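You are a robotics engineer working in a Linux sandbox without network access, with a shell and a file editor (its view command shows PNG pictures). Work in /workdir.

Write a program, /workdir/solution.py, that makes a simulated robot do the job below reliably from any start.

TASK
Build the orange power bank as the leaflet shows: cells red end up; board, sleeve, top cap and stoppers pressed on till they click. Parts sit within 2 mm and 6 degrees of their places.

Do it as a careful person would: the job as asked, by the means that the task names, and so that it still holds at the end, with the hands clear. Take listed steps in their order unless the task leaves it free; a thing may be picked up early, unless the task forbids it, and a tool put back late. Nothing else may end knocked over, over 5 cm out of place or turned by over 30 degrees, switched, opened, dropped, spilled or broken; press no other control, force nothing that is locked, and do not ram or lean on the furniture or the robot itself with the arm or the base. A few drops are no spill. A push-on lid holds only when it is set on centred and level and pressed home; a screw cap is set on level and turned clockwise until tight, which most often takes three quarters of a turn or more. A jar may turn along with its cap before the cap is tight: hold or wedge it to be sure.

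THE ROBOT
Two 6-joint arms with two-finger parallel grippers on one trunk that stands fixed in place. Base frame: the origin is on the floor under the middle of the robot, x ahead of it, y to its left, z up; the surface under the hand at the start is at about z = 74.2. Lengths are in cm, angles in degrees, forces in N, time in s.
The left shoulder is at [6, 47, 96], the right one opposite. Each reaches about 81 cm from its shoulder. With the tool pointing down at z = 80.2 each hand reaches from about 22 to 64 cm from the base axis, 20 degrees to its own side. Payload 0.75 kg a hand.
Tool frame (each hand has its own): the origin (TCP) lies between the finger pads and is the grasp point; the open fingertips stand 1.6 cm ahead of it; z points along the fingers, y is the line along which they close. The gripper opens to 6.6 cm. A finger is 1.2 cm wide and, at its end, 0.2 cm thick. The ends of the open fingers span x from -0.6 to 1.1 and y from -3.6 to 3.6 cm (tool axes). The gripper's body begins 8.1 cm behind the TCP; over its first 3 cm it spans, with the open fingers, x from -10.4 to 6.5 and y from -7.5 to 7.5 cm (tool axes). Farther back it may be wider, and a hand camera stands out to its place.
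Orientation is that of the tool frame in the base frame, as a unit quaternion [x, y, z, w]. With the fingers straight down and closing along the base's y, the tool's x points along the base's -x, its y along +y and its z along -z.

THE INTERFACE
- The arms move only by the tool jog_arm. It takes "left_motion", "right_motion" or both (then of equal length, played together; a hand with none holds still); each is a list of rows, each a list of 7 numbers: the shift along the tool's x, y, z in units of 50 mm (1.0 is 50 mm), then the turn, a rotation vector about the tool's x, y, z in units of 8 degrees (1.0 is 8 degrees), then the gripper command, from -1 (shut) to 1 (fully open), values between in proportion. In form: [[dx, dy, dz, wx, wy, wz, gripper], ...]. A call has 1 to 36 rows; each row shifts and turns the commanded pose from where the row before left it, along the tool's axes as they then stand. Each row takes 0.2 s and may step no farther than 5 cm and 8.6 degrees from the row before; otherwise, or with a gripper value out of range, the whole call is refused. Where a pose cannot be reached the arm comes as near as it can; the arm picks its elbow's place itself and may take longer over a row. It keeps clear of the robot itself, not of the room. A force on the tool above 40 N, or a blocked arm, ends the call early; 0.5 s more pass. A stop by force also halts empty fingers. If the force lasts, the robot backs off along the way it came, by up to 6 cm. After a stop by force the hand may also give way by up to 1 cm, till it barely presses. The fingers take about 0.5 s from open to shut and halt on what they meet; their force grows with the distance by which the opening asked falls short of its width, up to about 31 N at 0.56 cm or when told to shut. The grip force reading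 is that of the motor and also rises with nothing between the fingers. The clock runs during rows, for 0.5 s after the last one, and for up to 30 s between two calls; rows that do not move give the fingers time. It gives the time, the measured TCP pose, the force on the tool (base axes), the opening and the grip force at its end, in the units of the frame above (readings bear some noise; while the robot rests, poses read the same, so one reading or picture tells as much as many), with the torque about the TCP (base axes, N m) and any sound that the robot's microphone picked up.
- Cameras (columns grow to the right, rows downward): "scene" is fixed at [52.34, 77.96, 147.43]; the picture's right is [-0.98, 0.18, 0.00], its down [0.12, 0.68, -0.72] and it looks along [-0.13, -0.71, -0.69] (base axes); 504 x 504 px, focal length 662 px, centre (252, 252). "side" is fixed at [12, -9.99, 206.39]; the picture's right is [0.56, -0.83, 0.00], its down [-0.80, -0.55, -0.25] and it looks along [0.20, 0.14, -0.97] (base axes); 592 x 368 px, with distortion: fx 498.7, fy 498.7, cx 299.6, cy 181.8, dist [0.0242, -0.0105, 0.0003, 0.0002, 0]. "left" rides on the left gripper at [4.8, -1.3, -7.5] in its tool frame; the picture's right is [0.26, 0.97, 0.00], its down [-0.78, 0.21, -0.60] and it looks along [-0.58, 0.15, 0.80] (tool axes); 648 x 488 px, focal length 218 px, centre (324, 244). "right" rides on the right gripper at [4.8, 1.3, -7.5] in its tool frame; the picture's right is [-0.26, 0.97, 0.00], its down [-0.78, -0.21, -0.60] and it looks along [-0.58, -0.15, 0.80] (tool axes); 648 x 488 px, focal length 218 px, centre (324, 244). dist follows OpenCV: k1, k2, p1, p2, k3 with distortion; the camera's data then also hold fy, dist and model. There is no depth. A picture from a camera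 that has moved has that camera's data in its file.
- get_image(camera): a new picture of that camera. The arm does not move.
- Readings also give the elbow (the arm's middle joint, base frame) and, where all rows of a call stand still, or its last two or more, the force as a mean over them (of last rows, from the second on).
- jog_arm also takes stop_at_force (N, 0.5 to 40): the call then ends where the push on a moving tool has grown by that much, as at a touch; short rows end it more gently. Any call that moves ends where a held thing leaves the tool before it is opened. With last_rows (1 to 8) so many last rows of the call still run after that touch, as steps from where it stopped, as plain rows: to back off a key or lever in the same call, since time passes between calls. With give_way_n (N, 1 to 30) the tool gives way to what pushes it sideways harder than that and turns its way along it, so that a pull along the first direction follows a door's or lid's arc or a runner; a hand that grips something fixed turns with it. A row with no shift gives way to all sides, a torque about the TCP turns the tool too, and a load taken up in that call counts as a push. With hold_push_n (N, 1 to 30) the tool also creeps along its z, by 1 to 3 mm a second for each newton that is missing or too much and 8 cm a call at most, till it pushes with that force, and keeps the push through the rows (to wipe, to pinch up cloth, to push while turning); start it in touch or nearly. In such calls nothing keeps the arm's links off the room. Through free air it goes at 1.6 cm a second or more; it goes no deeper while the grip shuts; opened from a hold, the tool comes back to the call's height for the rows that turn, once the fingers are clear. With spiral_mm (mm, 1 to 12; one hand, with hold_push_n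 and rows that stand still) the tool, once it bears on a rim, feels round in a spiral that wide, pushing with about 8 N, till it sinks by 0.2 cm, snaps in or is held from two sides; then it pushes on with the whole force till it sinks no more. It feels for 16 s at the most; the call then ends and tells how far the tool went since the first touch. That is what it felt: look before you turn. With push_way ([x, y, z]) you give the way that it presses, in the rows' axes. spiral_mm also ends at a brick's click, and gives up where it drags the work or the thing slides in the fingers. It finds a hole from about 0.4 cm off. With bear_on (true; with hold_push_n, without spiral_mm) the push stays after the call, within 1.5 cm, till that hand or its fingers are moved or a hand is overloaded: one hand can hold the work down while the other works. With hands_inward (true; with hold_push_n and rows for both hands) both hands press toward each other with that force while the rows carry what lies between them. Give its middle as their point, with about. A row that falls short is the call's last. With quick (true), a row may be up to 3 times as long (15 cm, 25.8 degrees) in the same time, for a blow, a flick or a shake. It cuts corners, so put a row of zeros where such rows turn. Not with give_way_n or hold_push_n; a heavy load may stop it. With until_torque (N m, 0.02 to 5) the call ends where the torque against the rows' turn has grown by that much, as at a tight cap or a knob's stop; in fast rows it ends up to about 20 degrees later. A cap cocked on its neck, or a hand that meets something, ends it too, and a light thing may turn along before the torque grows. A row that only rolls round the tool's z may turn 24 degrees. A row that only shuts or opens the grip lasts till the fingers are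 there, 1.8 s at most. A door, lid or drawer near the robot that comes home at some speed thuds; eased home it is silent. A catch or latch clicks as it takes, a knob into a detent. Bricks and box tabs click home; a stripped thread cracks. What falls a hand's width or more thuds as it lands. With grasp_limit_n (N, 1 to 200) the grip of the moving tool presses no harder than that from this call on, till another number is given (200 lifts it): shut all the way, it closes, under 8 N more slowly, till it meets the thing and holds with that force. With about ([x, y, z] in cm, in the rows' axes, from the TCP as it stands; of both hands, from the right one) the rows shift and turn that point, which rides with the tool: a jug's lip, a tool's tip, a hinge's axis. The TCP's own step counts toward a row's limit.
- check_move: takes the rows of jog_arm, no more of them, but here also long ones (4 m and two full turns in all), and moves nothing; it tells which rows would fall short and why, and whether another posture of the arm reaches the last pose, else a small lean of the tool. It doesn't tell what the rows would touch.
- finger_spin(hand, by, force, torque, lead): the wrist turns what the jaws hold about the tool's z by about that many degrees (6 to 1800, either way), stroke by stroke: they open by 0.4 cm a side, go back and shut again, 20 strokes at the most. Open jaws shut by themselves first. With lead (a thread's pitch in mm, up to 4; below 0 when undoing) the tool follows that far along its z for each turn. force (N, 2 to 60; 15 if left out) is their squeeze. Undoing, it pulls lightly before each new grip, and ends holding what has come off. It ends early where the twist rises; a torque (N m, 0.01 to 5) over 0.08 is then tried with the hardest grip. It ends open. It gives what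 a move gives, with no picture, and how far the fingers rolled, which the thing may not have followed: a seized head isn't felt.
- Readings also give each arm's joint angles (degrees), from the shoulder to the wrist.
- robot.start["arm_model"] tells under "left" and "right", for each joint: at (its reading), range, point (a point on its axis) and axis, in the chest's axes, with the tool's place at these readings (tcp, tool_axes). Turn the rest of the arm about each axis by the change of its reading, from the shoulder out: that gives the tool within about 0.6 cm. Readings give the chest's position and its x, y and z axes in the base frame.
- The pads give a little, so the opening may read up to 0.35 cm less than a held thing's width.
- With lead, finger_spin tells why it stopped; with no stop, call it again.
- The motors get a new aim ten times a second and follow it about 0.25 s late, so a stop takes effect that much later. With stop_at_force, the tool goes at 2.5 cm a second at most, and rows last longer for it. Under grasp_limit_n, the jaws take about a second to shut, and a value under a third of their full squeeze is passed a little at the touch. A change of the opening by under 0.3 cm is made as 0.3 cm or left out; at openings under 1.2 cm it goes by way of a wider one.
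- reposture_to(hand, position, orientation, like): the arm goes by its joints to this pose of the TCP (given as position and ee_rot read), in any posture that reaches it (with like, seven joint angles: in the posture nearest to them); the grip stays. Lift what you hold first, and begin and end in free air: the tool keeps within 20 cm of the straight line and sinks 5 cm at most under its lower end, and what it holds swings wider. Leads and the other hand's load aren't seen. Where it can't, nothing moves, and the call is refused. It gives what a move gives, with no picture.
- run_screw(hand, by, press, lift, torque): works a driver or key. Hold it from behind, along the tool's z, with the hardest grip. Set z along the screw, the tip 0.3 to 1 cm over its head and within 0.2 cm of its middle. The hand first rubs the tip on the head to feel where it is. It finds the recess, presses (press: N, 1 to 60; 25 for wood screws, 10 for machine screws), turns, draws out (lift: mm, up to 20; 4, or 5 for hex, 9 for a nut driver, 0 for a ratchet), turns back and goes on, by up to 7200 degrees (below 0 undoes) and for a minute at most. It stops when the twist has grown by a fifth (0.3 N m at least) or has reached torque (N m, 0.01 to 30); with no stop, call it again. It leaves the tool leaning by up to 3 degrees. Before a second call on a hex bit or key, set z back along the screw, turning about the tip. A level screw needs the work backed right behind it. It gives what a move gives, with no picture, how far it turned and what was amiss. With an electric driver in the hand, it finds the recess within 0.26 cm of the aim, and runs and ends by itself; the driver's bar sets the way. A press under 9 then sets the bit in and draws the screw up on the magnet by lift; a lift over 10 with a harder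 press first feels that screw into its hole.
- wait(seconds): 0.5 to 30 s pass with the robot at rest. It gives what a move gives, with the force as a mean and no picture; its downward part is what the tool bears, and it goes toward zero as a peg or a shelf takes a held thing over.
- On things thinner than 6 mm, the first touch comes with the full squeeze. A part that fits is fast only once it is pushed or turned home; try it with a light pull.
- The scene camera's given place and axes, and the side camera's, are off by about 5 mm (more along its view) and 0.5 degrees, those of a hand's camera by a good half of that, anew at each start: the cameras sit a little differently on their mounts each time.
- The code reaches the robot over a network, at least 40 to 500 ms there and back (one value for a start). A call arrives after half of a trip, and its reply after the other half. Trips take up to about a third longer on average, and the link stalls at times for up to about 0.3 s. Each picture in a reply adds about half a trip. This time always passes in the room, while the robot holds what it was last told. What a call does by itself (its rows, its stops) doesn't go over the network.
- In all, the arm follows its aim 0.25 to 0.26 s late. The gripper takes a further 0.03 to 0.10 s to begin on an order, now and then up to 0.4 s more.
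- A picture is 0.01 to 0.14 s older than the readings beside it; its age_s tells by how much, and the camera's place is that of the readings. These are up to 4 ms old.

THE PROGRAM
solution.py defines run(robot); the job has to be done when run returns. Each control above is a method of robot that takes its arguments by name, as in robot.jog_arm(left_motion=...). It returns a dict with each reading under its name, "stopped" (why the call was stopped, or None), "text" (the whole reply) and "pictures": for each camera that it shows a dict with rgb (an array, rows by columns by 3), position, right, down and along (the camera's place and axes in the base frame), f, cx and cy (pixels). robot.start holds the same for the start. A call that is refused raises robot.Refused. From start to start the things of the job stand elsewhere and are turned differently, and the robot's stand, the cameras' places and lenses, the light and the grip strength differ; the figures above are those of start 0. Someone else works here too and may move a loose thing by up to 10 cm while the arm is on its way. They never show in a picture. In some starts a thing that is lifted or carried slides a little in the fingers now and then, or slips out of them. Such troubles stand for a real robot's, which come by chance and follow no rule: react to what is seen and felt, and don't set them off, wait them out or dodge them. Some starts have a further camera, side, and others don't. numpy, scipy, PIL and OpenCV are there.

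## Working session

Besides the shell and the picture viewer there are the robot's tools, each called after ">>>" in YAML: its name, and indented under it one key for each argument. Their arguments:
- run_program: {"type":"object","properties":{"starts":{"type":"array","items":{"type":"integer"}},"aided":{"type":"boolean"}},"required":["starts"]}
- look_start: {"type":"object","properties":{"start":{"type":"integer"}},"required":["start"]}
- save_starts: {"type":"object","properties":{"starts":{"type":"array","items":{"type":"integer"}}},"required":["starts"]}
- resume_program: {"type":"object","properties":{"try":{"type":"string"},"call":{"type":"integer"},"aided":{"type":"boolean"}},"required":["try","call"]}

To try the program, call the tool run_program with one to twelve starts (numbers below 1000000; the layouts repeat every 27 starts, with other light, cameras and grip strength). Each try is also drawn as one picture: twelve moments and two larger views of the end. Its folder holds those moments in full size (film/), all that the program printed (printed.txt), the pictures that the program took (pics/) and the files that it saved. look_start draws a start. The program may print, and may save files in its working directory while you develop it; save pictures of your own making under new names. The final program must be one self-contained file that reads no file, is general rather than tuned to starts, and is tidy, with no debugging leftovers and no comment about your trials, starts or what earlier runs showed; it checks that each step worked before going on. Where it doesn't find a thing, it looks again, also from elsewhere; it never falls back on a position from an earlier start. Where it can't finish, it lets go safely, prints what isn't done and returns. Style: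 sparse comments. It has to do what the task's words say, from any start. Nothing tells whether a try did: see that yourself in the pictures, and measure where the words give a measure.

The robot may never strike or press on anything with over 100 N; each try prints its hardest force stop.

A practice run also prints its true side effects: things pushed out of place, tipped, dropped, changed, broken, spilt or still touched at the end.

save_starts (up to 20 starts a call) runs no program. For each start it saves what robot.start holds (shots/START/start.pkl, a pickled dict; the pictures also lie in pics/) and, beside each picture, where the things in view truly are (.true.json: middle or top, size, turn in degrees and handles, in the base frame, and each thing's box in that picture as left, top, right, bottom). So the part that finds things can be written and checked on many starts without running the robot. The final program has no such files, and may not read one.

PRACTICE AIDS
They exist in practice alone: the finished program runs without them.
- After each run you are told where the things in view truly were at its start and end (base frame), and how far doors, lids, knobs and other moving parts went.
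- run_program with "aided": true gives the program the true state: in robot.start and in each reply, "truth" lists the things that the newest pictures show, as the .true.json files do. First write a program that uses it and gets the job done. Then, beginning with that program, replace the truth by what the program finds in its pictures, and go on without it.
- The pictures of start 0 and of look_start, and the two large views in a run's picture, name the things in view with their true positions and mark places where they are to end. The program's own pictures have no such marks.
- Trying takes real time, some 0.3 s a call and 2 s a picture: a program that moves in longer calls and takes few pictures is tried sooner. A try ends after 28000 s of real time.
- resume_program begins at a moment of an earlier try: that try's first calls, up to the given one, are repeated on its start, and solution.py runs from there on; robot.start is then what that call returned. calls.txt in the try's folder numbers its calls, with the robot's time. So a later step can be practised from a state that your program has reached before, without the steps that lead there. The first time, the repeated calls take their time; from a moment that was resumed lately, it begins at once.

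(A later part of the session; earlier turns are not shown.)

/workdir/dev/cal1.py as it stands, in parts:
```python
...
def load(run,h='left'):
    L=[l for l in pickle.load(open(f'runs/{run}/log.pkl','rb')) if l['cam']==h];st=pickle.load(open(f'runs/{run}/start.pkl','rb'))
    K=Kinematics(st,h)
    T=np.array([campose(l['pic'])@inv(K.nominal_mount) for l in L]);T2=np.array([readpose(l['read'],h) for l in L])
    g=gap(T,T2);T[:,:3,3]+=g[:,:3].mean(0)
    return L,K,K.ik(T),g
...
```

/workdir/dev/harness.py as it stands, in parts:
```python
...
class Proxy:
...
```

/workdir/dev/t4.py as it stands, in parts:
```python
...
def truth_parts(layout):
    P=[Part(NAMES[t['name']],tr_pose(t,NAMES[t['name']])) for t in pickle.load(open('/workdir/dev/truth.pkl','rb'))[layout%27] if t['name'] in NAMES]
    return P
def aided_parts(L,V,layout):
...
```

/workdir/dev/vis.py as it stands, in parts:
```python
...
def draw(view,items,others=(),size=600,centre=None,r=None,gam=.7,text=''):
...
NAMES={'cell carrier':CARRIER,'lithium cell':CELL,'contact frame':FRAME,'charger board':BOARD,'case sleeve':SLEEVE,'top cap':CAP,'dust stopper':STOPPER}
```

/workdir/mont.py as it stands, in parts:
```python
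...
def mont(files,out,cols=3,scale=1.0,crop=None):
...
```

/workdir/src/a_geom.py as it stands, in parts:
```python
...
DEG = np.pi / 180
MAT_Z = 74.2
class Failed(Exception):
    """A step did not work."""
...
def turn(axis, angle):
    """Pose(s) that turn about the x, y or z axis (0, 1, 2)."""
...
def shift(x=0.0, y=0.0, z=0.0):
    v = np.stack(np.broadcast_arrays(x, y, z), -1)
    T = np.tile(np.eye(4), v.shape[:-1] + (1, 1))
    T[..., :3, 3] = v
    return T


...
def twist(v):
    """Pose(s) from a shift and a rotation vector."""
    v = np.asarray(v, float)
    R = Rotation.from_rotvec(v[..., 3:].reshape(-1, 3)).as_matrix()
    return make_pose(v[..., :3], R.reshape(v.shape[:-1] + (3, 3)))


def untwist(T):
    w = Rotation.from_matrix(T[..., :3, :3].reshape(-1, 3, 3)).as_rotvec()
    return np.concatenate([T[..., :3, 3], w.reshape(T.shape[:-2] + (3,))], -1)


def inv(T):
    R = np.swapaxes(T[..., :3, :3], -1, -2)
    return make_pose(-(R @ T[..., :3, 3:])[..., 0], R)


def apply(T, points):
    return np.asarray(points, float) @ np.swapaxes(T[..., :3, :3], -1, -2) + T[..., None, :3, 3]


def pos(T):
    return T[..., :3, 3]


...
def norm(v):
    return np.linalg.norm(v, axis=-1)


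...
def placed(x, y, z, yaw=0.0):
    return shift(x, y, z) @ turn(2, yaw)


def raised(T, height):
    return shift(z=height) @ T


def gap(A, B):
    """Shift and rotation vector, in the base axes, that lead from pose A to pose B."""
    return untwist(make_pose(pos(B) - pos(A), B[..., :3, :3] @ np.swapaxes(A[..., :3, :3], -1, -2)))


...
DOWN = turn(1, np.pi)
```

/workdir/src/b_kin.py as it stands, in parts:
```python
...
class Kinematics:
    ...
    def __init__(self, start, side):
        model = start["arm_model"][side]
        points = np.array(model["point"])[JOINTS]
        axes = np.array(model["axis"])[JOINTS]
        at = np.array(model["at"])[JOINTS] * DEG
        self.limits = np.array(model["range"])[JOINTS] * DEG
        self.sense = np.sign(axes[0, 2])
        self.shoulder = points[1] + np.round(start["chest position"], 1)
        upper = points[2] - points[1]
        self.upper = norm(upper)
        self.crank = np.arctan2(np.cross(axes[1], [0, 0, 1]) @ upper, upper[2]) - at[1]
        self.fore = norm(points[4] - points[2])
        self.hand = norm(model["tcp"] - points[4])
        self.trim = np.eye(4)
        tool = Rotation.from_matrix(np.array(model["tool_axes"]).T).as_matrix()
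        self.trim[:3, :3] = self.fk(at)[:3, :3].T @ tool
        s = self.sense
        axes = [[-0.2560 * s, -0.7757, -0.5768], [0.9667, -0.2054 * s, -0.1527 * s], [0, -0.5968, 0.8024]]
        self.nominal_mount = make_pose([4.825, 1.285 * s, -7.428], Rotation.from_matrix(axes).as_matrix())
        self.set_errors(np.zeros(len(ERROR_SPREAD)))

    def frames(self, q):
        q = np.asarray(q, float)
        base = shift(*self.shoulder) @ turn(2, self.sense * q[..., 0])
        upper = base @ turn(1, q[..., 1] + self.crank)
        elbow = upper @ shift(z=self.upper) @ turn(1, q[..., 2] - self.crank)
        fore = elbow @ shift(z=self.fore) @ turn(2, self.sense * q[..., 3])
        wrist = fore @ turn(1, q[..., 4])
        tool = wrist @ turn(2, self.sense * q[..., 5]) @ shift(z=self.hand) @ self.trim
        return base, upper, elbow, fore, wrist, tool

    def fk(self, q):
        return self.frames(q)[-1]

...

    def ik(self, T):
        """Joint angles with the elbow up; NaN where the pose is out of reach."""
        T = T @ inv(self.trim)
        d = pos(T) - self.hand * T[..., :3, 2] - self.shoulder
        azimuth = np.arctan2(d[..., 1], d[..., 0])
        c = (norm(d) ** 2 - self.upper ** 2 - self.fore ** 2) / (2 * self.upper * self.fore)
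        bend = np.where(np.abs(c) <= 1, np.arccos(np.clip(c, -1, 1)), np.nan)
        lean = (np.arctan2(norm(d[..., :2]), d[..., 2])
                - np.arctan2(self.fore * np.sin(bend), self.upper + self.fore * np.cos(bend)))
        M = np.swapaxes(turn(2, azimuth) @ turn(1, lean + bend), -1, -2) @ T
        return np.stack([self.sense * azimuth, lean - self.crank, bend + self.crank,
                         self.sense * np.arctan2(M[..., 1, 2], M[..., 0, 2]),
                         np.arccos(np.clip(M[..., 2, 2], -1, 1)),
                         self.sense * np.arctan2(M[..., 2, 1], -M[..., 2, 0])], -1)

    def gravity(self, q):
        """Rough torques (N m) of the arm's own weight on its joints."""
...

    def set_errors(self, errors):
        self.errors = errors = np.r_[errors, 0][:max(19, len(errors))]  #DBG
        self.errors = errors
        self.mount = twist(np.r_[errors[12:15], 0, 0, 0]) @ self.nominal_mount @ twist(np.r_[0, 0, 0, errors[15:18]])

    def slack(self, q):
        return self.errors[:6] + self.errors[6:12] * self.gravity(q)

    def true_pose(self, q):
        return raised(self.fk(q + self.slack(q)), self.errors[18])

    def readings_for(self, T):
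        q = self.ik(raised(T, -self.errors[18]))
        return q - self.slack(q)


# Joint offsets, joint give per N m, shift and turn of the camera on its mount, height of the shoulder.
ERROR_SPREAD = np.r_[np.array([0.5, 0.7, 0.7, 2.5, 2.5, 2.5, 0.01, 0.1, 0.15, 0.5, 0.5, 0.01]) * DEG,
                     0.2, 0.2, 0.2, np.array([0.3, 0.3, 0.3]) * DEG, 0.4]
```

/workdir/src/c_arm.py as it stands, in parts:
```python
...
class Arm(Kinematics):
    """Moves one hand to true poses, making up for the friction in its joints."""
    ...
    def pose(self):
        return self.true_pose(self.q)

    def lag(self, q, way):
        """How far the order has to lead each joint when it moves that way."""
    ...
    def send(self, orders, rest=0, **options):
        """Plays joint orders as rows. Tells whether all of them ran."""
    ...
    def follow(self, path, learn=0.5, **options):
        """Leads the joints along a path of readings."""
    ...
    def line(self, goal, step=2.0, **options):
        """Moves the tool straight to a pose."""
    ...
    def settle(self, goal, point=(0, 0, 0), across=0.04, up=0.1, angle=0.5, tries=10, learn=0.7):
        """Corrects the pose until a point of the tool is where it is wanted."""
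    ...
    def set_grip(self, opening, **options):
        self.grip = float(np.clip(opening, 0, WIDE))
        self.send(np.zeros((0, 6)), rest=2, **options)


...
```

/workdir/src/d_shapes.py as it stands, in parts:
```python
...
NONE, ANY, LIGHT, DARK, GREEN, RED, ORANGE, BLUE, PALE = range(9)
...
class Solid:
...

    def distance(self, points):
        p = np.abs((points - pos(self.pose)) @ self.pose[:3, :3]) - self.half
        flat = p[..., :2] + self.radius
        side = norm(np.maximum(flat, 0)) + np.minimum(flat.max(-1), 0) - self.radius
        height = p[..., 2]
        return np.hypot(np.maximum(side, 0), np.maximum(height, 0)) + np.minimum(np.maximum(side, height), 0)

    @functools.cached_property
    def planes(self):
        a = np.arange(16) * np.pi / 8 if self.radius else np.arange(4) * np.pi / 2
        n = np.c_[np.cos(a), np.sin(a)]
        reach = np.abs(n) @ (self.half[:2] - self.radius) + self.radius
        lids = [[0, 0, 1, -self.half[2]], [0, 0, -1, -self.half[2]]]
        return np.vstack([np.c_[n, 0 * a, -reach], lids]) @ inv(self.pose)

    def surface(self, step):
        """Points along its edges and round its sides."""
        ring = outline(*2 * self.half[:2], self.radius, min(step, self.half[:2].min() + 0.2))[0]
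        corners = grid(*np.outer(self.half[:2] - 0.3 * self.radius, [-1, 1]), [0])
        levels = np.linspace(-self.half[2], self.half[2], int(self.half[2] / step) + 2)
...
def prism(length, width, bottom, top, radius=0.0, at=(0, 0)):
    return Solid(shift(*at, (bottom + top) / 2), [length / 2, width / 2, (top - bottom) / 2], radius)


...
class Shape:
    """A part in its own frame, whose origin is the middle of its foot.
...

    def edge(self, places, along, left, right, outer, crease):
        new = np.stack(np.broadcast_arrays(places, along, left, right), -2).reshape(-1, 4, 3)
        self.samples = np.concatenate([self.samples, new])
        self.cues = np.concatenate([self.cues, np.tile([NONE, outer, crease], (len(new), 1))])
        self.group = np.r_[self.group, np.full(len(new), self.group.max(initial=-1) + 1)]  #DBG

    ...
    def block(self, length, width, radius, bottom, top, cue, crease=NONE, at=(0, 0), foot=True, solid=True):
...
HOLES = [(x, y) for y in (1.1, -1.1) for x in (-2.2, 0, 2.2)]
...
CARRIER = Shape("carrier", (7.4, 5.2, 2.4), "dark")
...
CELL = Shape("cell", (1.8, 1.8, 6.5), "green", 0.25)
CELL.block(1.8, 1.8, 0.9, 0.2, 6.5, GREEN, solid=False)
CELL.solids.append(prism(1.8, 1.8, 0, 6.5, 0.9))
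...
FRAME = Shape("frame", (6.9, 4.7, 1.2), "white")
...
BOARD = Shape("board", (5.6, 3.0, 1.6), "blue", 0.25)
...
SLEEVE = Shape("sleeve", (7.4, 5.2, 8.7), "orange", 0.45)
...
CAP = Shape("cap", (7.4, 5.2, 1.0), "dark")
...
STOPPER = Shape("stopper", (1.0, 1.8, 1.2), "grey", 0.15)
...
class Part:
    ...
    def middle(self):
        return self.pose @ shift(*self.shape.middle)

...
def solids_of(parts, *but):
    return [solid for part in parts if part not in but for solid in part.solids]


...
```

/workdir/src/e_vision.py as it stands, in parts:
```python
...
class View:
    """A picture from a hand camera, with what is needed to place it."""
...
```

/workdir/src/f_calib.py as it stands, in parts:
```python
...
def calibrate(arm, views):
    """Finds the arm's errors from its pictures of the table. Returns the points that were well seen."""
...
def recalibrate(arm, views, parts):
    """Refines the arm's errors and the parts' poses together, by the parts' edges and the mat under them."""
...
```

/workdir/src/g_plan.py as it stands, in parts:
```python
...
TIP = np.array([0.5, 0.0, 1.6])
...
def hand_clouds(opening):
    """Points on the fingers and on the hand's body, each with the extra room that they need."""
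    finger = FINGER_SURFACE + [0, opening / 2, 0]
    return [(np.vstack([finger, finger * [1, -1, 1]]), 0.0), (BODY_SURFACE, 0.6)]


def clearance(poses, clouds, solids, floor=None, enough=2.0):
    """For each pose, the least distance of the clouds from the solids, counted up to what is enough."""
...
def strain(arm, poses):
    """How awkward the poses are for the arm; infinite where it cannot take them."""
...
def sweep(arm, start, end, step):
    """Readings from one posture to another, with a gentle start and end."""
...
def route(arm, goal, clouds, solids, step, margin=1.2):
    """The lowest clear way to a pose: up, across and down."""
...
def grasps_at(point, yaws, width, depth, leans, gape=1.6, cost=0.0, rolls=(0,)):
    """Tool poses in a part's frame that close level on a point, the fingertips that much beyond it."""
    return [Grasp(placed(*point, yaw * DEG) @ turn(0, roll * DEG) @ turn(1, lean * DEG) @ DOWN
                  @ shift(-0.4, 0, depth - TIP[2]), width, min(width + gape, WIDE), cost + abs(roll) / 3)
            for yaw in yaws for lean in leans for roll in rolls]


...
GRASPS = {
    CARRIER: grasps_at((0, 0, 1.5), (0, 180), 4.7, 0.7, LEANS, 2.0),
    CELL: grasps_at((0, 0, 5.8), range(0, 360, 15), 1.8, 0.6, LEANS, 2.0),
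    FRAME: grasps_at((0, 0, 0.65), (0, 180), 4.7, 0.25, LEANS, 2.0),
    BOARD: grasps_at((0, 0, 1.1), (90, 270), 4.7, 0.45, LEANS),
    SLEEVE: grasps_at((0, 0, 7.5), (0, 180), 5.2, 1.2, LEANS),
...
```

```bash
cd /workdir; python3 - <<'E'
s=open('src/b_kin.py').read()
s=s.replace('''        self.upper = norm(upper)
''','').replace('''        self.fore = norm(points[4] - points[2])
''','''        self.links = norm(np.array([upper, points[4] - points[2]]))
''')
s=s.replace('''    def frames(self, q):
        q = np.asarray(q, float)
''','''    def frames(self, q, stretch=0):
        q, links = np.asarray(q, float), self.links + stretch
''').replace('shift(z=self.upper)','shift(z=links[0])').replace('shift(z=self.fore)','shift(z=links[1])')
s=s.replace('''    def fk(self, q):
        return self.frames(q)[-1]''','''    def fk(self, q, stretch=0):
        return self.frames(q, stretch)[-1]''')
s=s.replace('def ik(self, T):','def ik(self, T, stretch=0):').replace('''        T = T @ inv(self.trim)
''','''        T = T @ inv(self.trim)
        upper, fore = self.links + stretch
''').replace('self.upper','upper').replace('self.fore','fore')
a=s.index('    def set_errors')
s=s[:a]+'''    def set_errors(self, errors):
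        self.errors = errors
        self.mount = shift(*errors[12:15]) @ self.nominal_mount @ twist(np.r_[0, 0, 0, errors[15:18]])
        self.stand = shift(*self.shoulder) @ twist(np.r_[0, 0, errors[18:21], 0]) @ shift(*-self.shoulder)

    def slack(self, q):
        return self.errors[:6] + self.errors[6:12] * self.gravity(q)

    def true_pose(self, q):
        return self.stand @ self.fk(q + self.slack(q), self.errors[21:])

    def readings_for(self, T):
        q = self.ik(inv(self.stand) @ T, self.errors[21:])
        return q - self.slack(q - self.errors[:6])


ERROR_SPREAD = np.concatenate([
    np.array([0.01, 0.7, 0.7, 2.5, 2.5, 2.5]) * DEG,      # joint offsets
    np.array([0.001, 0.04, 0.06, 0.2, 0.3, 0.001]) * DEG,  # joint give per N m
    [0.2, 0.2, 0.2], np.array([0.3, 0.3, 0.3]) * DEG,      # the camera on its mount
    [0.4, 0.7 * DEG, 0.7 * DEG],                           # height and tilt of the shoulder
    [0.15, 0.15]])                                         # lengths of the links
'''
open('src/b_kin.py','w').write(s)
E
cat > src/h_hand.py <<'E'
from g_plan import *  #DEV


# ---------------------------------------------------------------- handling

SURVEY = np.array([
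    [25, 14, 107, 18, 73, 4], [26, -2, 135, 32, 57, -7], [-4, -1, 133, 24, 48, -42], [37, 33, 78, -21, 84, -62],
    [34, 22, 100, -28, 77, -86], [27, 21, 102, -33, 47, -143], [53, 38, 68, -25, 64, -99], [49, 55, 40, -32, 85, -53],
    [56, 48, 53, 19, 89, 16], [45, 52, 46, 25, 76, 91], [43, 38, 69, -1, 41, 133], [47, 31, 82, 19, 45, 118],
    [27, 14, 112, 29, 41, 75], [3, 2, 119, 9, 38, 134]]) * DEG


class Hand(Arm):
    """An arm that looks, and that keeps itself and what it holds clear of the things on the table."""

    def __init__(self, robot, side, table):
        super().__init__(robot, side)
        self.table = table
        self.held, self.hold = None, None

    def look(self):
        view = View(self, self.robot.get_image(camera=self.side)["pictures"][self.side])
        if self.held:
            self.held.pose = self.pose @ self.hold
        self.table.log(view)  #DBG
        return view

    def clouds(self, opening=None):
        clouds = hand_clouds(max(self.grip, self.opening) if opening is None else opening)
        if self.held:
            clouds.append((apply(self.hold, self.held.shape.surface), 0.0))
        return clouds

    def travel(self, goal):
        path = route(self, goal, self.clouds(), self.table.solids(self.held), 2.5 if self.held else 4.0)
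        if not self.follow(path, rest=1):
            raise Failed("the arm was stopped on its way")

    def see_held(self, view, slack=0.4):
        part = self.held
        result = fit(part.shape, view.tool @ self.hold, [view], [0.1, 0.05, 0.1, 0.01, 0.06, 0.01],
                     self.table.solids(part), slack, view.tool[:3, :3])
        part.pose, self.hold = result.pose, inv(view.tool) @ result.pose
        return result
E
python3 - <<'E'
s=open('/workdir/src/d_shapes.py').read()
s=s.replace('''    def edge(self, places''','''    @functools.cached_property
    def surface(self):
        return np.vstack([solid.surface(1.2) for solid in self.solids])

    def edge(self, places''')
open('/workdir/src/d_shapes.py','w').write(s)
E
cat > dev/proto.py <<'E'
from t4 import *
from h_hand import *
class Table:
    def __init__(s): s.parts=[];s.fix=[prism(20,120,60,84,at=(7,0))];s.k=0
    def solids(s,*but): return solids_of(s.parts,*but)+s.fix
    def log(s,view):
        s.k+=1;pickle.dump((view.q,view.rgb,view.arm.opening,view.arm.errors,[(p.shape.name,p.pose) for p in s.parts]),open('view%03d.pkl'%s.k,'wb'))
SH={s.name:s for s in NAMES.values()}
Shape.__reduce__=lambda s:(shape_named,(s.name,))
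def shape_named(n): return SH[n]
def save(L,name):
    L.reply=None;pickle.dump(L,open(f'state_{name}.pkl','wb'));print('saved',name,'call',L.robot.n,flush=True)
def resume(robot,path):
    L=pickle.load(open('/workdir/runs/'+path,'rb'));L.robot=Proxy(robot,L.robot.n);return L
def begin(robot):
    robot=Proxy(robot);tb=Table();L=Hand(robot,'left',tb);R=Arm(robot,'right');R.line(shift(22,-35,110)@DOWN,4);V=[]
    for q in SURVEY:
        L.follow(sweep(L,L.q,q,4),rest=1);V.append(L.look())
    calibrate(L,V);tb.parts,_=aided_parts(L,V,int(os.getcwd().split('start')[1].split('_')[0]));recalibrate(L,V,tb.parts)
    return L
def show(name,view,items,others=()):
    cv2.imwrite(f'dbg_{name}.png',draw(view,items,others,500))
def best_grasp(L,part,goals):
    G=GRASPS[part.shape];P=part.pose@np.array([g.pose for g in G]);c=strain(L,P)+[g.cost for g in G];best=(np.inf,)
    for i in np.argsort(c)[:30]:
        if not np.isfinite(c[i]):break
        g=G[i];room=clearance(P[i]@shift(z=[0,-1,-2,-4]),hand_clouds(g.opening),L.table.solids(part),MAT_Z-.3).min()
        if room<.2: continue
        Q=np.array(goals)@g.pose;t=strain(L,Q)+c[i]+1/room+.5/np.maximum(clearance(raised(Q,.8),hand_clouds(g.width+.6),L.table.solids(part)),1e-6)
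        if t.min()<best[0]: best=(t.min(),g,t.argmin())
    return best
def pick(L,part,g):
    L.grip=g.opening;L.travel(part.pose@g.pose@shift(z=-4))
    v=L.look();f=fit(part.shape,part.pose,[v],[.5,.5,.03,.01,.01,.2 if part.shape is not CELL else 1e-4],L.table.solids(part));print(' pre',part.shape.name,gap(part.pose,f.pose)[:3],'%.2f'%f.support,f.count);part.pose=f.pose
    show('%03d'%L.table.k,v,[(part.shape,part.pose)],L.table.solids(part))
    T=part.pose@g.pose;L.line(T@shift(z=-1),1);L.settle(T@shift(z=-1),TIP,.08,.3,1.2,3);L.line(T,.5);print(' at',untwist(inv(T)@L.pose)[:3],end='')
    L.set_grip(0);L.held=part;H=inv(L.pose)@part.pose;print(' opening',L.opening,L.reply['left_gripper_force'])
    c=inv(H)@np.array([0,0,0,1.]);cp=(inv(g.pose)@part.shape.middle.tolist().__add__([1]))[:3]
    d=untwist(H@g.pose);d[[1,3,5]]=0;L.hold=twist(d)@inv(g.pose)
    L.line(raised(L.pose,2.5),1,rest=1);v=L.look();H=L.hold;f=L.see_held(v);d=gap(H@shift(*part.shape.middle),L.hold@shift(*part.shape.middle));print(' held',d[:3],d[3:]/DEG,'%.2f'%f.support,f.count,f.spread[:3],L.opening)
    show('%03d'%L.table.k,v,[(part.shape,part.pose)])
def both(L,target):
    v=L.look();part=L.held;H=L.hold;f=L.see_held(v);d=gap(H,L.hold)
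    f2=fit(target.shape,target.pose,[v],[.5,.5,.03,.003,.003,.1],L.table.solids(target));e=gap(target.pose,f2.pose)
    M=f2.pose@inv(target.pose)
    for p in L.table.parts:
        if p.seat is not None or p is target: p.pose=M@p.pose
    print('  look%d held'%L.table.k,d[:3],'%.2f'%f.support,'target',e[:3],'%.1f'%(e[5]/DEG),'%.2f'%f2.support,f2.count)
    cv2.imwrite('dbg_%03d.png'%L.table.k,np.hstack([draw(v,[(p.shape,p.pose)],L.table.solids(p),500) for p in(target,part)]))
E
cat > solution.py <<'E'
import sys; sys.path.insert(0,'/workdir/dev')
from proto import *
def run(robot):
    L=begin(robot);save(L,'survey');P=L.table.parts;car=P[0];car.seat=np.eye(4);cell=P[6]
    goals=[car.pose@placed(*HOLES[1],.4,a*DEG) for a in range(0,360,15)]
    c,g,k=best_grasp(L,cell,goals);print(c,k)
    pick(L,cell,g);seat=inv(car.pose)@goals[k]
    L.travel(raised(car.pose@seat,3)@inv(L.hold));save(L,'hover')
    for off in (0,.06,.12,.2,.3):
        both(L,car)
        T=car.pose@shift(off*.8,off*.6,2.2)@seat@inv(L.hold);L.line(T,.5)
        ok=L.settle(T,pos(L.hold),.03,.1,.8,12);print('off',off,ok,L.took,pos(inv(car.pose@seat)@L.pose@L.hold))
        path=L.readings_for(raised(L.pose,-np.arange(1,9)*.15))
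        L.follow(path,0,stop_at_force=6)
        print('  down',pos(inv(car.pose@seat)@L.pose@L.hold),L.force,L.stopped)
        both(L,car);print('  seen',pos(inv(car.pose@seat)@L.pose@L.hold))
        L.line(car.pose@shift(0,0,3)@seat@inv(L.hold),.5,rest=1)
E
python3 - <<'E'
import sys;sys.path.insert(0,'/workdir/dev')
from proto import *
st=pickle.load(open('shots/14/start.pkl','rb'))
class R:
    start=st;Refused=Exception
    def jog_arm(s,**k): return st
L=Hand(Proxy(R()),'left',Table());P=L.table.parts=truth_parts(14);car=P[0];cell=P[6]
goals=[car.pose@placed(*HOLES[1],.4,a*DEG) for a in range(0,360,15)]
t=time.time();c,g,k=best_grasp(L,cell,goals);print(c,k,time.time()-t);L.travel(cell.pose@g.pose@shift(z=-4));print(time.time()-t);L.held=cell;L.hold=inv(g.pose);L.travel(raised(goals[k],3)@g.pose);pickle.dumps(L)
E
```

```text
0.7502727429940654 2 0.08823132514953613
0.10116100311279297
```

>>> run_program:
  starts: [14]
  aided: true

```text
start 14: the program ran to its end; ended at 133 s after 111 calls; force stops 0; side effects: bk cell5 is still touched; picture: runs/016_start14/film.png
truly, at the start (base frame, cm): cell carrier middle [42.8, 19.0, 75.4], turned -141.0 degrees; lithium cell middle [53.8, 30.0, 77.4], turned 82.0 degrees; lithium cell middle [54.1, 35.4, 77.4], turned 140.0 degrees; lithium cell middle [56.7, 12.2, 77.4], turned 180.0 degrees; lithium cell middle [31.9, 32.3, 77.4], turned 50.0 degrees; lithium cell middle [31.2, 37.4, 77.4], turned 164.0 degrees; lithium cell middle [36.1, 27.9, 77.4], turned -104.0 degrees; contact frame middle [53.5, 19.2, 74.8], turned 39.0 degrees; charger board middle [31.3, 16.0, 75.7], turned 41.0 degrees; case sleeve middle [44.1, 7.7, 76.8], turned -84.0 degrees; top cap middle [53.5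, 45.5, 74.7], turned 95.0 degrees; dust stopper middle [26.1, 33.3, 74.8], turned 60.0 degrees; dust stopper middle [28.8, 5.8, 74.8], turned -98.0 degrees; upper cover middle [28.5, -9.0, 74.7], turned -90.0 degrees; back shell middle [45.5, -9.5, 75.1], turned -90.0 degrees; lower cover middle [28.5, -19.0, 74.7], turned -90.0 degrees
truly, at the end (base frame, cm): cell carrier middle [42.7, 18.9, 75.4], turned -142.0 degrees; lithium cell middle [53.8, 30.0, 77.4], turned 82.0 degrees; lithium cell middle [54.1, 35.4, 77.4], turned 140.0 degrees; lithium cell middle [56.7, 12.2, 77.4], turned 180.0 degrees; lithium cell middle [31.9, 32.3, 77.4], turned 50.0 degrees; lithium cell middle [31.2, 37.4, 77.4], turned 164.0 degrees; lithium cell middle [43.3, 18.3, 80.5], turned -113.0 degrees; contact frame middle [53.5, 19.2, 74.8], turned 39.0 degrees; charger board middle [31.3, 16.0, 75.7], turned 41.0 degrees; case sleeve middle [44.1, 7.7, 76.8], turned -84.0 degrees; top cap middle [53.5, 45.5, 74.7], turned 95.0 degrees; dust stopper middle [26.1, 33.3, 74.8], turned 60.0 degrees; dust stopper middle [28.8, 5.8, 74.8], turned -98.0 degrees; back shell middle [45.5, -9.5, 75.1], turned -90.0 degrees; leaflet middle [75.0, 22.7, 87.3], turned -85.0 degrees; upper cover middle [28.5, -9.0, 74.7], turned -90.0 degrees
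saved survey call 29
0.8004987517713698 1
 pre cell [-0.01  0.    0.01] 0.72 114
 at [ 0.02  0.04 -0.03] opening 1.7 32.9
 held [-0.02 -0.02  0.01] [ 0.25 -0.27  0.01] 0.87 70 [0.02 0.01 0.05] 1.7
saved hover call 38
  look17 held [ 0.08 -0.01 -0.06] 0.84 target [-0.01 -0.01  0.03] -0.1 0.78 182
off 0 False 13 [-0.08 -0.06  2.13]
  down [0.05 0.01 1.06] [ 1.5 -2.1  3.2] None
  look18 held [ 0.12 -0.03 -0.01] 0.88 target [ 0.03 -0.05  0.03] -0.1 0.85 152
  seen [ 0.06 -0.16  1.05]
  look19 held [-0.11  0.02 -0.02] 0.87 target [-0.15  0.15  0.02] -0.4 0.80 184
off 0.06 True 2 [0.05 0.02 2.23]
  down [ 0.07 -0.02  1.09] [-0.1  0.2  2.6] None
  look20 held [ 0.11 -0.03  0.01] 0.87 target [ 0.04 -0.07 -0.  ] -0.2 0.84 158
  seen [ 0.07 -0.2   1.08]
  look21 held [-0.11  0.03 -0.02] 0.86 target [-0.04  0.08  0.01] -0.1 0.85 165
off 0.12 False 13 [0.12 0.05 2.36]
  down [0.08 0.08 1.17] [0.8 0.  3.2] None
  look22 held [ 0.11 -0.02  0.01] 0.88 target [ 0.07 -0.1  -0.  ] -0.2 0.82 159
  seen [ 0.07 -0.15  1.16]
  look23 held [-0.1   0.02 -0.01] 0.86 target [ 0.02 -0.02  0.01] -0.2 0.87 165
off 0.2 True 10 [0.17 0.06 2.16]
  down [ 0.08 -0.03  0.88] [ 1.8 -1.1  2.4] None
  look24 held [ 0.12 -0.02  0.02] 0.87 target [ 0.01 -0.02 -0.02] -0.1 0.86 152
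  seen [ 0.09 -0.17  0.88]
  look25 held [-0.12  0.02 -0.02] 0.86 target [-0.08 -0.    0.01] -0.2 0.86 166
off 0.3 False 13 [0.31 0.19 2.25]
  down [ 0.25 -0.06  2.04] [-1.2  2.1 -1.3] stopped in row 4 (left hand): the force on the tool changed by as much as was asked; the commanded pose now lies on the row's line, as far along as the tool got
  look26 held [-0.02  0.02  0.02] 0.87 target [0.02 0.03 0.01] 0.1 0.79 178
  seen [ 0.27 -0.04  2.01]
```

```bash
cd /workdir; python3 -c "
from mont import *
r='runs/016_start14/'
mont([r+'dbg_017.png',r+'dbg_018.png',r+'dbg_025.png',r+'dbg_026.png'],'v/a.png',2,.8)"
```

```text
(no output)
```

View /workdir/v/a.png

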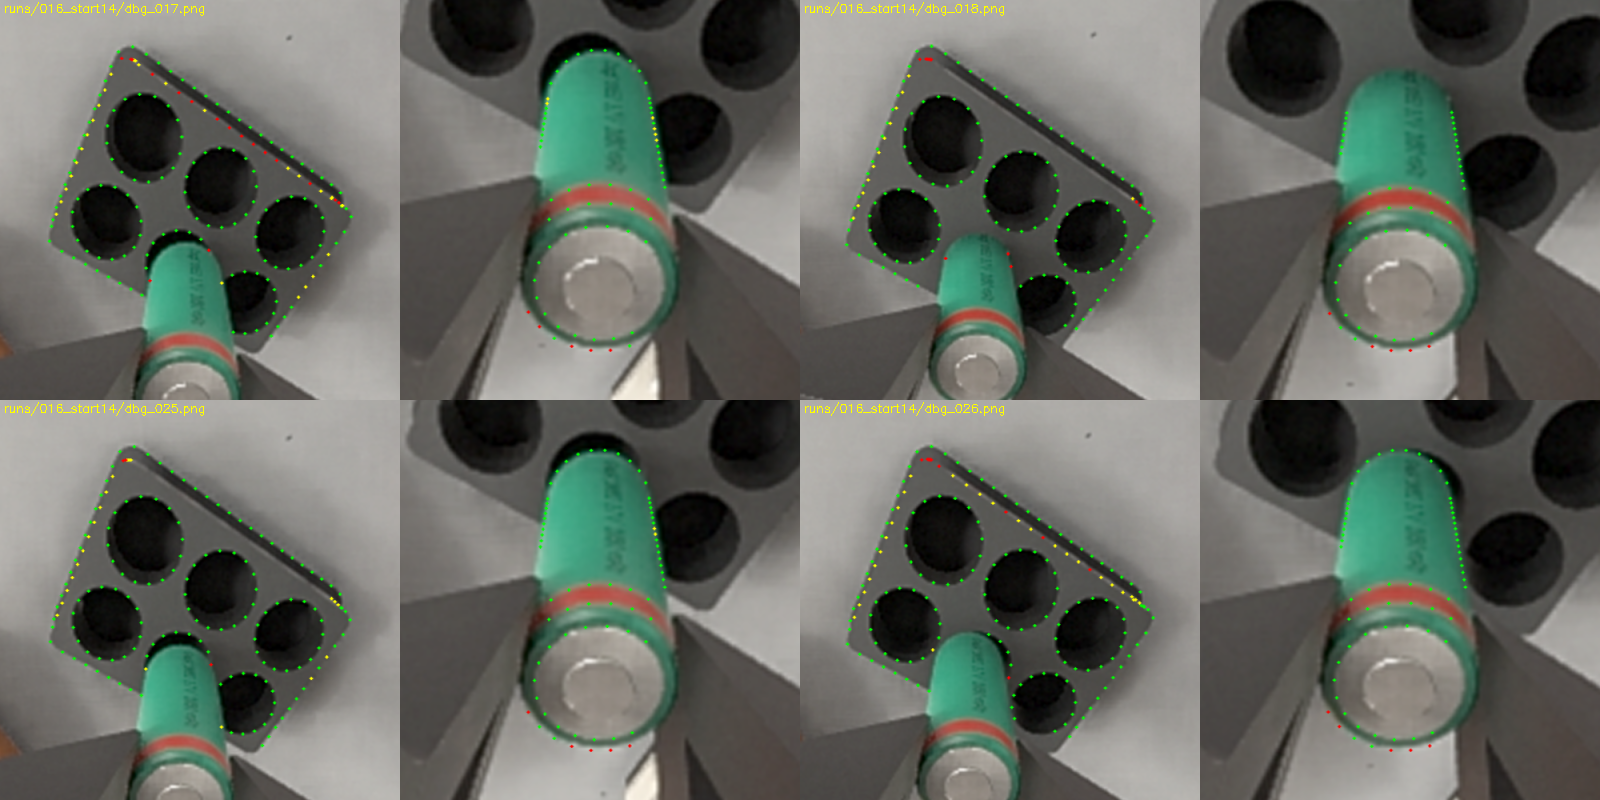

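```bash
cd /workdir; python3 - <<'E'
s=open('src/d_shapes.py').read()
s=s.replace('''CELL.block(1.8, 1.8, 0.9, 0.2, 6.5, GREEN, solid=False)''','''CELL.block(1.8, 1.8, 0.9, 0.28, 6.43, GREEN, solid=False)''')
open('src/d_shapes.py','w').write(s)
s=open('src/h_hand.py').read()
s=s.replace("[0.1, 0.05, 0.1, 0.01, 0.06, 0.01]","[0.1, 0.05, 0.1, 0.02, 0.06, 0.02]")
open('src/h_hand.py','w').write(s)
s=open('src/g_plan.py').read()
a=s.index('LEANS =')
s=s[:a]+'''def wall_pinches():
    """Holds on a narrow wall of the sleeve, one finger reaching in at either end."""
    grasps = []
    for x, y, (z, middle) in itertools.product((-3.61, 3.61), (-1.1, -0.4, 0.4, 1.1), ((7.9, 0), (0.8, 180))):
        leans = middle + np.array([-60, -52, -45, -38, 38, 45, 52, 60])
        grasps += grasps_at((x, y, z), (90, 270), 0.18, 0.7, leans, 2.2, cost=6)
    return grasps


LEANS = np.arange(-54, 55, 6)


@functools.cache
def grasps_for(shape):
    grasps = {
        CARRIER: lambda: grasps_at((0, 0, 1.5), (0, 180), 4.7, 0.7, LEANS, 2.0),
        CELL: lambda: grasps_at((0, 0, 5.8), range(0, 360, 15), 1.8, 0.6, LEANS, 2.0),
        FRAME: lambda: grasps_at((0, 0, 0.55), (0, 180), 4.7, 0.3, LEANS, 2.0),
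        BOARD: lambda: grasps_at((0, 0, 1.1), (90, 270), 4.7, 0.45, LEANS),
        SLEEVE: lambda: grasps_at((0, 0, 7.7), (0, 180), 5.2, 1.0, LEANS[5:-5]) + wall_pinches(),
        CAP: lambda: grasps_at((0, 0, 0.8), (0, 180), 5.2, 0.25, LEANS),
        STOPPER: lambda: (grasps_at((0, 0, 0.9), (0, 180), 1.8, 0.25, LEANS)
                          + grasps_at((0, 0, 0.9), (90, 270), 1.0, 0.25, LEANS)),
    }[shape]()
    return [g for g in grasps
            if clearance(g.pose @ shift(z=[0, -1, -2]), hand_clouds(g.opening), shape.solids).min() > 0.12]
'''
open('src/g_plan.py','w').write(s)
s=open('dev/proto.py').read()
s=s.replace("G=GRASPS[part.shape]","G=grasps_for(part.shape)").replace("np.argsort(c)[:30]","np.argsort(c)[:90]")
s=s.replace("def best_grasp(L,part,goals):","def best_grasp(L,part,goals,up=.8):").replace("raised(Q,.8)","raised(Q,up)")
s+='''
def rel(L,car,seat): return pos(inv(car.pose@seat)@L.pose@L.hold)
def install(L,part,seats,entry,target,pushes=(),name=''):
    car=L.table.parts[0];c,g,k=best_grasp(L,part,[car.pose@s for s in seats]);seat=seats[k];print('==',part.shape.name,c,untwist(g.pose)[3:]/DEG,flush=True)
    pick(L,part,g);L.travel(raised(car.pose@seat,entry+1)@inv(L.hold));save(L,'hover_'+name)
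    insert(L,part,seat,entry,target,pushes,g.width)
def insert(L,part,seat,entry,target,pushes,width,off=(0,0)):
    car=L.table.parts[0];both(L,target)
    T=car.pose@shift(*off,entry+.25)@seat@inv(L.hold);L.line(T,.4)
    ok=L.settle(T,pos(L.hold),.07,.15,1,4);print('  settle',ok,L.took,rel(L,car,seat))
    h=np.arange(entry,-.5,-.15);Q=car.pose@shift(*off,h)@seat@inv(L.hold)
    if part.shape is CELL: Q=Q[np.minimum.accumulate(clearance(Q,hand_clouds(2.2),L.table.solids(part)))>.08]
    L.follow(L.readings_for(Q),0,stop_at_force=6);print('  down',rel(L,car,seat),L.force,bool(L.stopped),L.sounds)
    T=L.pose;n=len(L.sounds);q0=L.q
    for d in pushes:
        q=L.readings_for(raised(T,-d));L.send(np.array([q+L.lag(q,np.sign(q-q0))]));print('   push',d,rel(L,car,seat),L.force,L.stopped,L.sounds[n:],flush=True)
        if len(L.sounds)>n or L.stopped or L.force[2]>30: break
    if len(pushes): L.follow([L.readings_for(raised(L.pose,.03))],0)
    part.pose=L.pose@L.hold;L.set_grip(width+(.6 if part.shape is CELL else 1.2));L.held=None;part.seat=seat
    if part.shape is CELL: part.pose=car.pose@seat
    L.line(raised(L.pose,3),1,rest=1);v=L.look()
    f=fit(part.shape,part.pose,[v],[.1,.1,.4,.03,.03,.03],L.table.solids(part),.6);d=untwist(inv(car.pose@seat)@f.pose);print('  after',d[:3],d[3:]/DEG,'%.2f'%f.support,f.count,flush=True);part.pose=f.pose
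    show('%03d'%L.table.k,v,[(part.shape,part.pose)],L.table.solids(part))
def spins(T,step=180): return [T@turn(2,a*DEG) for a in range(0,360,step)]
'''
open('dev/proto.py','w').write(s)
E
cat > solution.py <<'E'
import sys; sys.path.insert(0,'/workdir/dev')
from proto import *
def run(robot):
    L=resume(robot,'016_start14/state_survey.pkl');P=L.table.parts;car=P[0];car.seat=np.eye(4)
    for k,h in enumerate((1,0,2,4,3,5)):
        install(L,P[6-k],spins(shift(*HOLES[h],.4),15),2.0,car,name='c%d'%k)
    save(L,'cells')
    install(L,P[7],spins(shift(0,0,6.4)),.6,car,(.2,.4),'frame');save(L,'frame')
    z=pos(inv(car.pose)@P[7].pose)[2]
    install(L,P[8],spins(shift(0,0,z+1.05)),.4,P[7],np.arange(.2,1.8,.2),'board');save(L,'board')
E
```

```text
(no output)
```

>>> resume_program:
  try: "016_start14"
  call: 29
  aided: true

```text
start 14: the program ran to its end; ended at 248 s after 148 calls; force stops 0; side effects: none; picture: runs/017_start14/film.png
truly, at the start (base frame, cm): cell carrier middle [42.8, 19.0, 75.4], turned -141.0 degrees; lithium cell middle [53.8, 30.0, 77.4], turned 82.0 degrees; lithium cell middle [54.1, 35.4, 77.4], turned 140.0 degrees; lithium cell middle [56.7, 12.2, 77.4], turned 180.0 degrees; lithium cell middle [31.9, 32.3, 77.4], turned 50.0 degrees; lithium cell middle [31.2, 37.4, 77.4], turned 164.0 degrees; lithium cell middle [36.1, 27.9, 77.4], turned -104.0 degrees; contact frame middle [53.5, 19.2, 74.8], turned 39.0 degrees; charger board middle [31.3, 16.0, 75.7], turned 41.0 degrees; case sleeve middle [44.1, 7.7, 76.8], turned -84.0 degrees; top cap middle [53.5, 45.5, 74.7], turned 95.0 degrees; dust stopper middle [26.1, 33.3, 74.8], turned 60.0 degrees; dust stopper middle [28.8, 5.8, 74.8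], turned -98.0 degrees; upper cover middle [28.5, -9.0, 74.7], turned -90.0 degrees; back shell middle [45.5, -9.5, 75.1], turned -90.0 degrees; lower cover middle [28.5, -19.0, 74.7], turned -90.0 degrees
truly, at the end (base frame, cm): cell carrier middle [42.7, 18.9, 75.4], turned -142.0 degrees; lithium cell middle [35.6, 19.5, 75.1], turned 175.0 degrees; lithium cell middle [43.8, 21.2, 77.9], turned 162.0 degrees; lithium cell middle [42.1, 19.8, 77.9], turned 163.0 degrees; lithium cell middle [41.7, 16.7, 77.9], turned -63.0 degrees; lithium cell middle [45.2, 19.4, 77.9], turned -108.0 degrees; lithium cell middle [43.5, 18.1, 77.9], turned -111.0 degrees; contact frame middle [42.8, 18.9, 81.3], turned 38.0 degrees; charger board middle [42.8, 18.9, 82.5], turned 39.0 degrees; case sleeve middle [44.1, 7.7, 76.8], turned -84.0 degrees; top cap middle [53.5, 45.5, 74.7], turned 95.0 degrees; dust stopper middle [26.1, 33.3, 74.8], turned 60.0 degrees; dust stopper middle [28.8, 5.8, 74.8], turned -98.0 degrees; back shell middle [45.5, -9.5, 75.1], turned -90.0 degrees; leaflet middle [75.0, 22.7, 87.3], turned -85.0 degrees; upper cover middle [28.5, -9.0, 74.7], turned -90.0 degrees
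5  0.24] [ 0.47 -0.17 -0.09] 0.72 90
== cell 500000.5247116094 [173.87  46.59  -0.  ]
 pre cell [-0.05  0.04  0.01] 0.72 112
 at [ 0.06 -0.08  0.11] opening 1.7 33.0
 held [ 0.01  0.   -0.01] [-0.29  0.19  0.02] 0.81 67 [0.02 0.02 0.05] 1.7
saved hover_c4 call 108
  look33 held [ 0.06 -0.01 -0.01] 0.85 target [ 0.01  0.02 -0.01] 0.0 0.76 84
  settle True 0 [-0.06  0.01  2.25]
  down [ 0.11 -0.2   1.96] [0.3 0.1 4.4] False []
  after [-0.02  0.1   0.22] [ 0.08  0.81 -0.07] 0.71 90
== cell 29.306738468065532 [175.96  23.17 -18.49]
 pre cell [0.01 0.02 0.  ] 0.75 114
 at [-0.    0.09 -0.1 ] opening 1.7 33.9
 held [-0.01 -0.05  0.05] [ 0.98  0.45 -0.18] 0.85 75 [0.02 0.02 0.04] 1.7
saved hover_c5 call 125
  look37 held [ 0.07 -0.02 -0.09] 0.76 target [-0.02 -0.    0.  ] -0.1 0.68 71
  settle False 5 [0.09 0.05 2.36]
  down [-0.16 -0.2   1.96] [-1.2  1.6  1.1] True []
  after [-0.01  0.    0.1 ] [0.11 0.11 0.  ] 0.07 90
saved cells call 135
== frame 3.381788157765665 [  0. 180.   0.]
 pre frame [-0.04  0.04  0.02] 0.84 204
 at [-0.01 -0.15 -0.1 ] opening 4.59 32.9
 held [0.04 0.   0.02] [-0.69  0.61 -0.02] 0.81 182 [0.01 0.01 0.01] 4.59
saved hover_frame call 145
  look41 held [-0.02  0.    0.01] 0.76 target [-0.02 -0.01 -0.  ] 0.2 0.61 41
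  settle True 0 [-0.03 -0.06  0.86]
  down [ 0.04 -0.11  0.13] [-1.4  0.7  3.2] True []
   push 0.2 [ 0.07 -0.19  0.09] [-0.7  0.8 10.9] None []
   push 0.4 [ 0.07 -0.19  0.09] [-2.   0.9 12.1] None []
  after [-0.   -0.05  0.11] [ 0.58  1.19 -0.42] 0.83 204
saved frame call 154
== board 1.1500783793582456 [-124.19 -124.19   -6.51]
 pre board [-0.37 -0.04  0.02] 0.95 132
 at [-0.    0.    0.05] opening 4.52 32.6
 held [-0.03 -0.    0.03] [ 0.32 -0.15 -0.23] 0.90 78 [0.01 0.01 0.02] 4.52
saved hover_board call 162
  look45 held [-0.02  0.    0.04] 0.87 target [0.01 0.03 0.03] -0.1 0.72 115
  settle True 0 [ 0.   -0.07  0.69]
  down [0.   0.16 0.01] [ 1.7 -1.8  1.3] True []
   push 0.2 [ 0.02  0.24 -0.04] [-1.5  0.3  7.9] None []
   push 0.4 [ 0.03  0.19 -0.07] [-1.1  0.  10.9] None []
   push 0.6000000000000001 [ 0.06  0.08 -0.08] [ 2.3 -1.7 13.1] None []
   push 0.8 [ 0.07  0.04 -0.11] [ 0.6 -2.  15.6] None []
   push 1.0 [ 0.08 -0.01 -0.18] [-1.4 -0.1 17. ] None []
   push 1.2 [ 0.08 -0.02 -0.19] [-1.4 -0.2 20.1] None []
   push 1.4000000000000001 [ 0.09 -0.03 -0.2 ] [-3.2  1.4 22.1] None []
   push 1.6 [ 0.09 -0.07 -0.2 ] [-2.9  3.2 24.8] None []
  after [ 0.01 -0.08 -0.07] [-0.02 -0.32  0.47] 0.86 132
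saved board call 177
```

```bash
cd /workdir; head -36 runs/017_start14/printed.txt | cut -c1-150; python3 -c "
from mont import *
r='runs/017_start14/'
mont([r+'dbg_037.png',r+'dbg_041.png',r+'dbg_045.png',np.hstack([cv2.imread(r+'dbg_042.png'),cv2.imread(r+'dbg_046.png')])],'v/a.png',2,.8)"
```

```text
== cell 0.8004987517713698 [-127.28  127.28    0.  ]
 pre cell [ 0.01 -0.01  0.01] 0.69 112
 at [ 0.01 -0.01 -0.06] opening 1.7 33.1
 held [ 0.04 -0.02 -0.02] [ 0.29 -0.16  0.01] 0.85 69 [0.02 0.01 0.05] 1.7
saved hover_c0 call 38
  look17 held [ 0.08 -0.01 -0.06] 0.85 target [0.01 0.   0.02] -0.1 0.79 181
  settle True 0 [-0.04  0.04  2.26]
  down [0.02 0.01 0.15] [ 2.5 -1.8  2. ] True []
  after [ 0.06 -0.18  0.26] [-1.27 -0.36 -0.  ] 0.84 90
== cell 1.3664545017750593 [172.15 -46.13   9.02]
 pre cell [ 0.01 -0.05  0.01] 0.61 110
 at [ 0.06 -0.13 -0.09] opening 1.7 32.7
 held [ 0.05  0.03 -0.04] [-0.72  0.14 -0.01] 0.80 63 [0.02 0.01 0.05] 1.7
saved hover_c1 call 54
  look21 held [ 0.18 -0.01 -0.06] 0.93 target [ 0.01 -0.05  0.01] -0.1 0.79 149
  settle True 4 [-0.04  0.05  2.21]
  down [ 0.22 -0.05  0.14] [2.4 0.1 1.6] True []
  after [ 0.16 -0.02  0.28] [-0.15 -0.61  0.15] 0.79 63
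== cell 1.3282475493091337 [-124.19 -124.19   -6.51]
 pre cell [ 0.   -0.06  0.01] 0.69 110
 at [ 0.04 -0.05 -0.05] opening 1.7 33.3
 held [ 0.05  0.03 -0.03] [-0.98 -0.1  -0.04] 0.85 64 [0.02 0.01 0.05] 1.7
saved hover_c2 call 74
  look25 held [ 0.08 -0.02 -0.03] 0.88 target [0.03 0.02 0.02] -0.0 0.82 110
  settle True 1 [-0.04 -0.04  2.2 ]
  down [-0.03 -0.    0.11] [ 4.4 -4.4  2.3] True []
  after [-0.16  0.01  0.14] [ 1.07  0.64 -0.01] 0.73 82
== cell 3.122358917602919 [-153.13   88.41    8.03]
 pre cell [ 0.03 -0.01  0.  ] 0.82 112
 at [-0.08  0.02  0.02] opening 1.7 33.7
 held [-0.06 -0.02  0.03] [ 0.28  0.16 -0.02] 0.87 72 [0.02 0.01 0.05] 1.7
saved hover_c3 call 90
  look29 held [ 0.07 -0.   -0.05] 0.69 target [-0.08 -0.02 -0.  ] -0.7 0.81 113
  settle False 5 [ 0.03 -0.13  2.21]
  down [ 0.1  -0.13  1.72] [-0.5 -0.4 -1. ] True []
  after [ 0.13 -0.05  0.24] [ 0.47 -0.17 -0.09] 0.72 90
```

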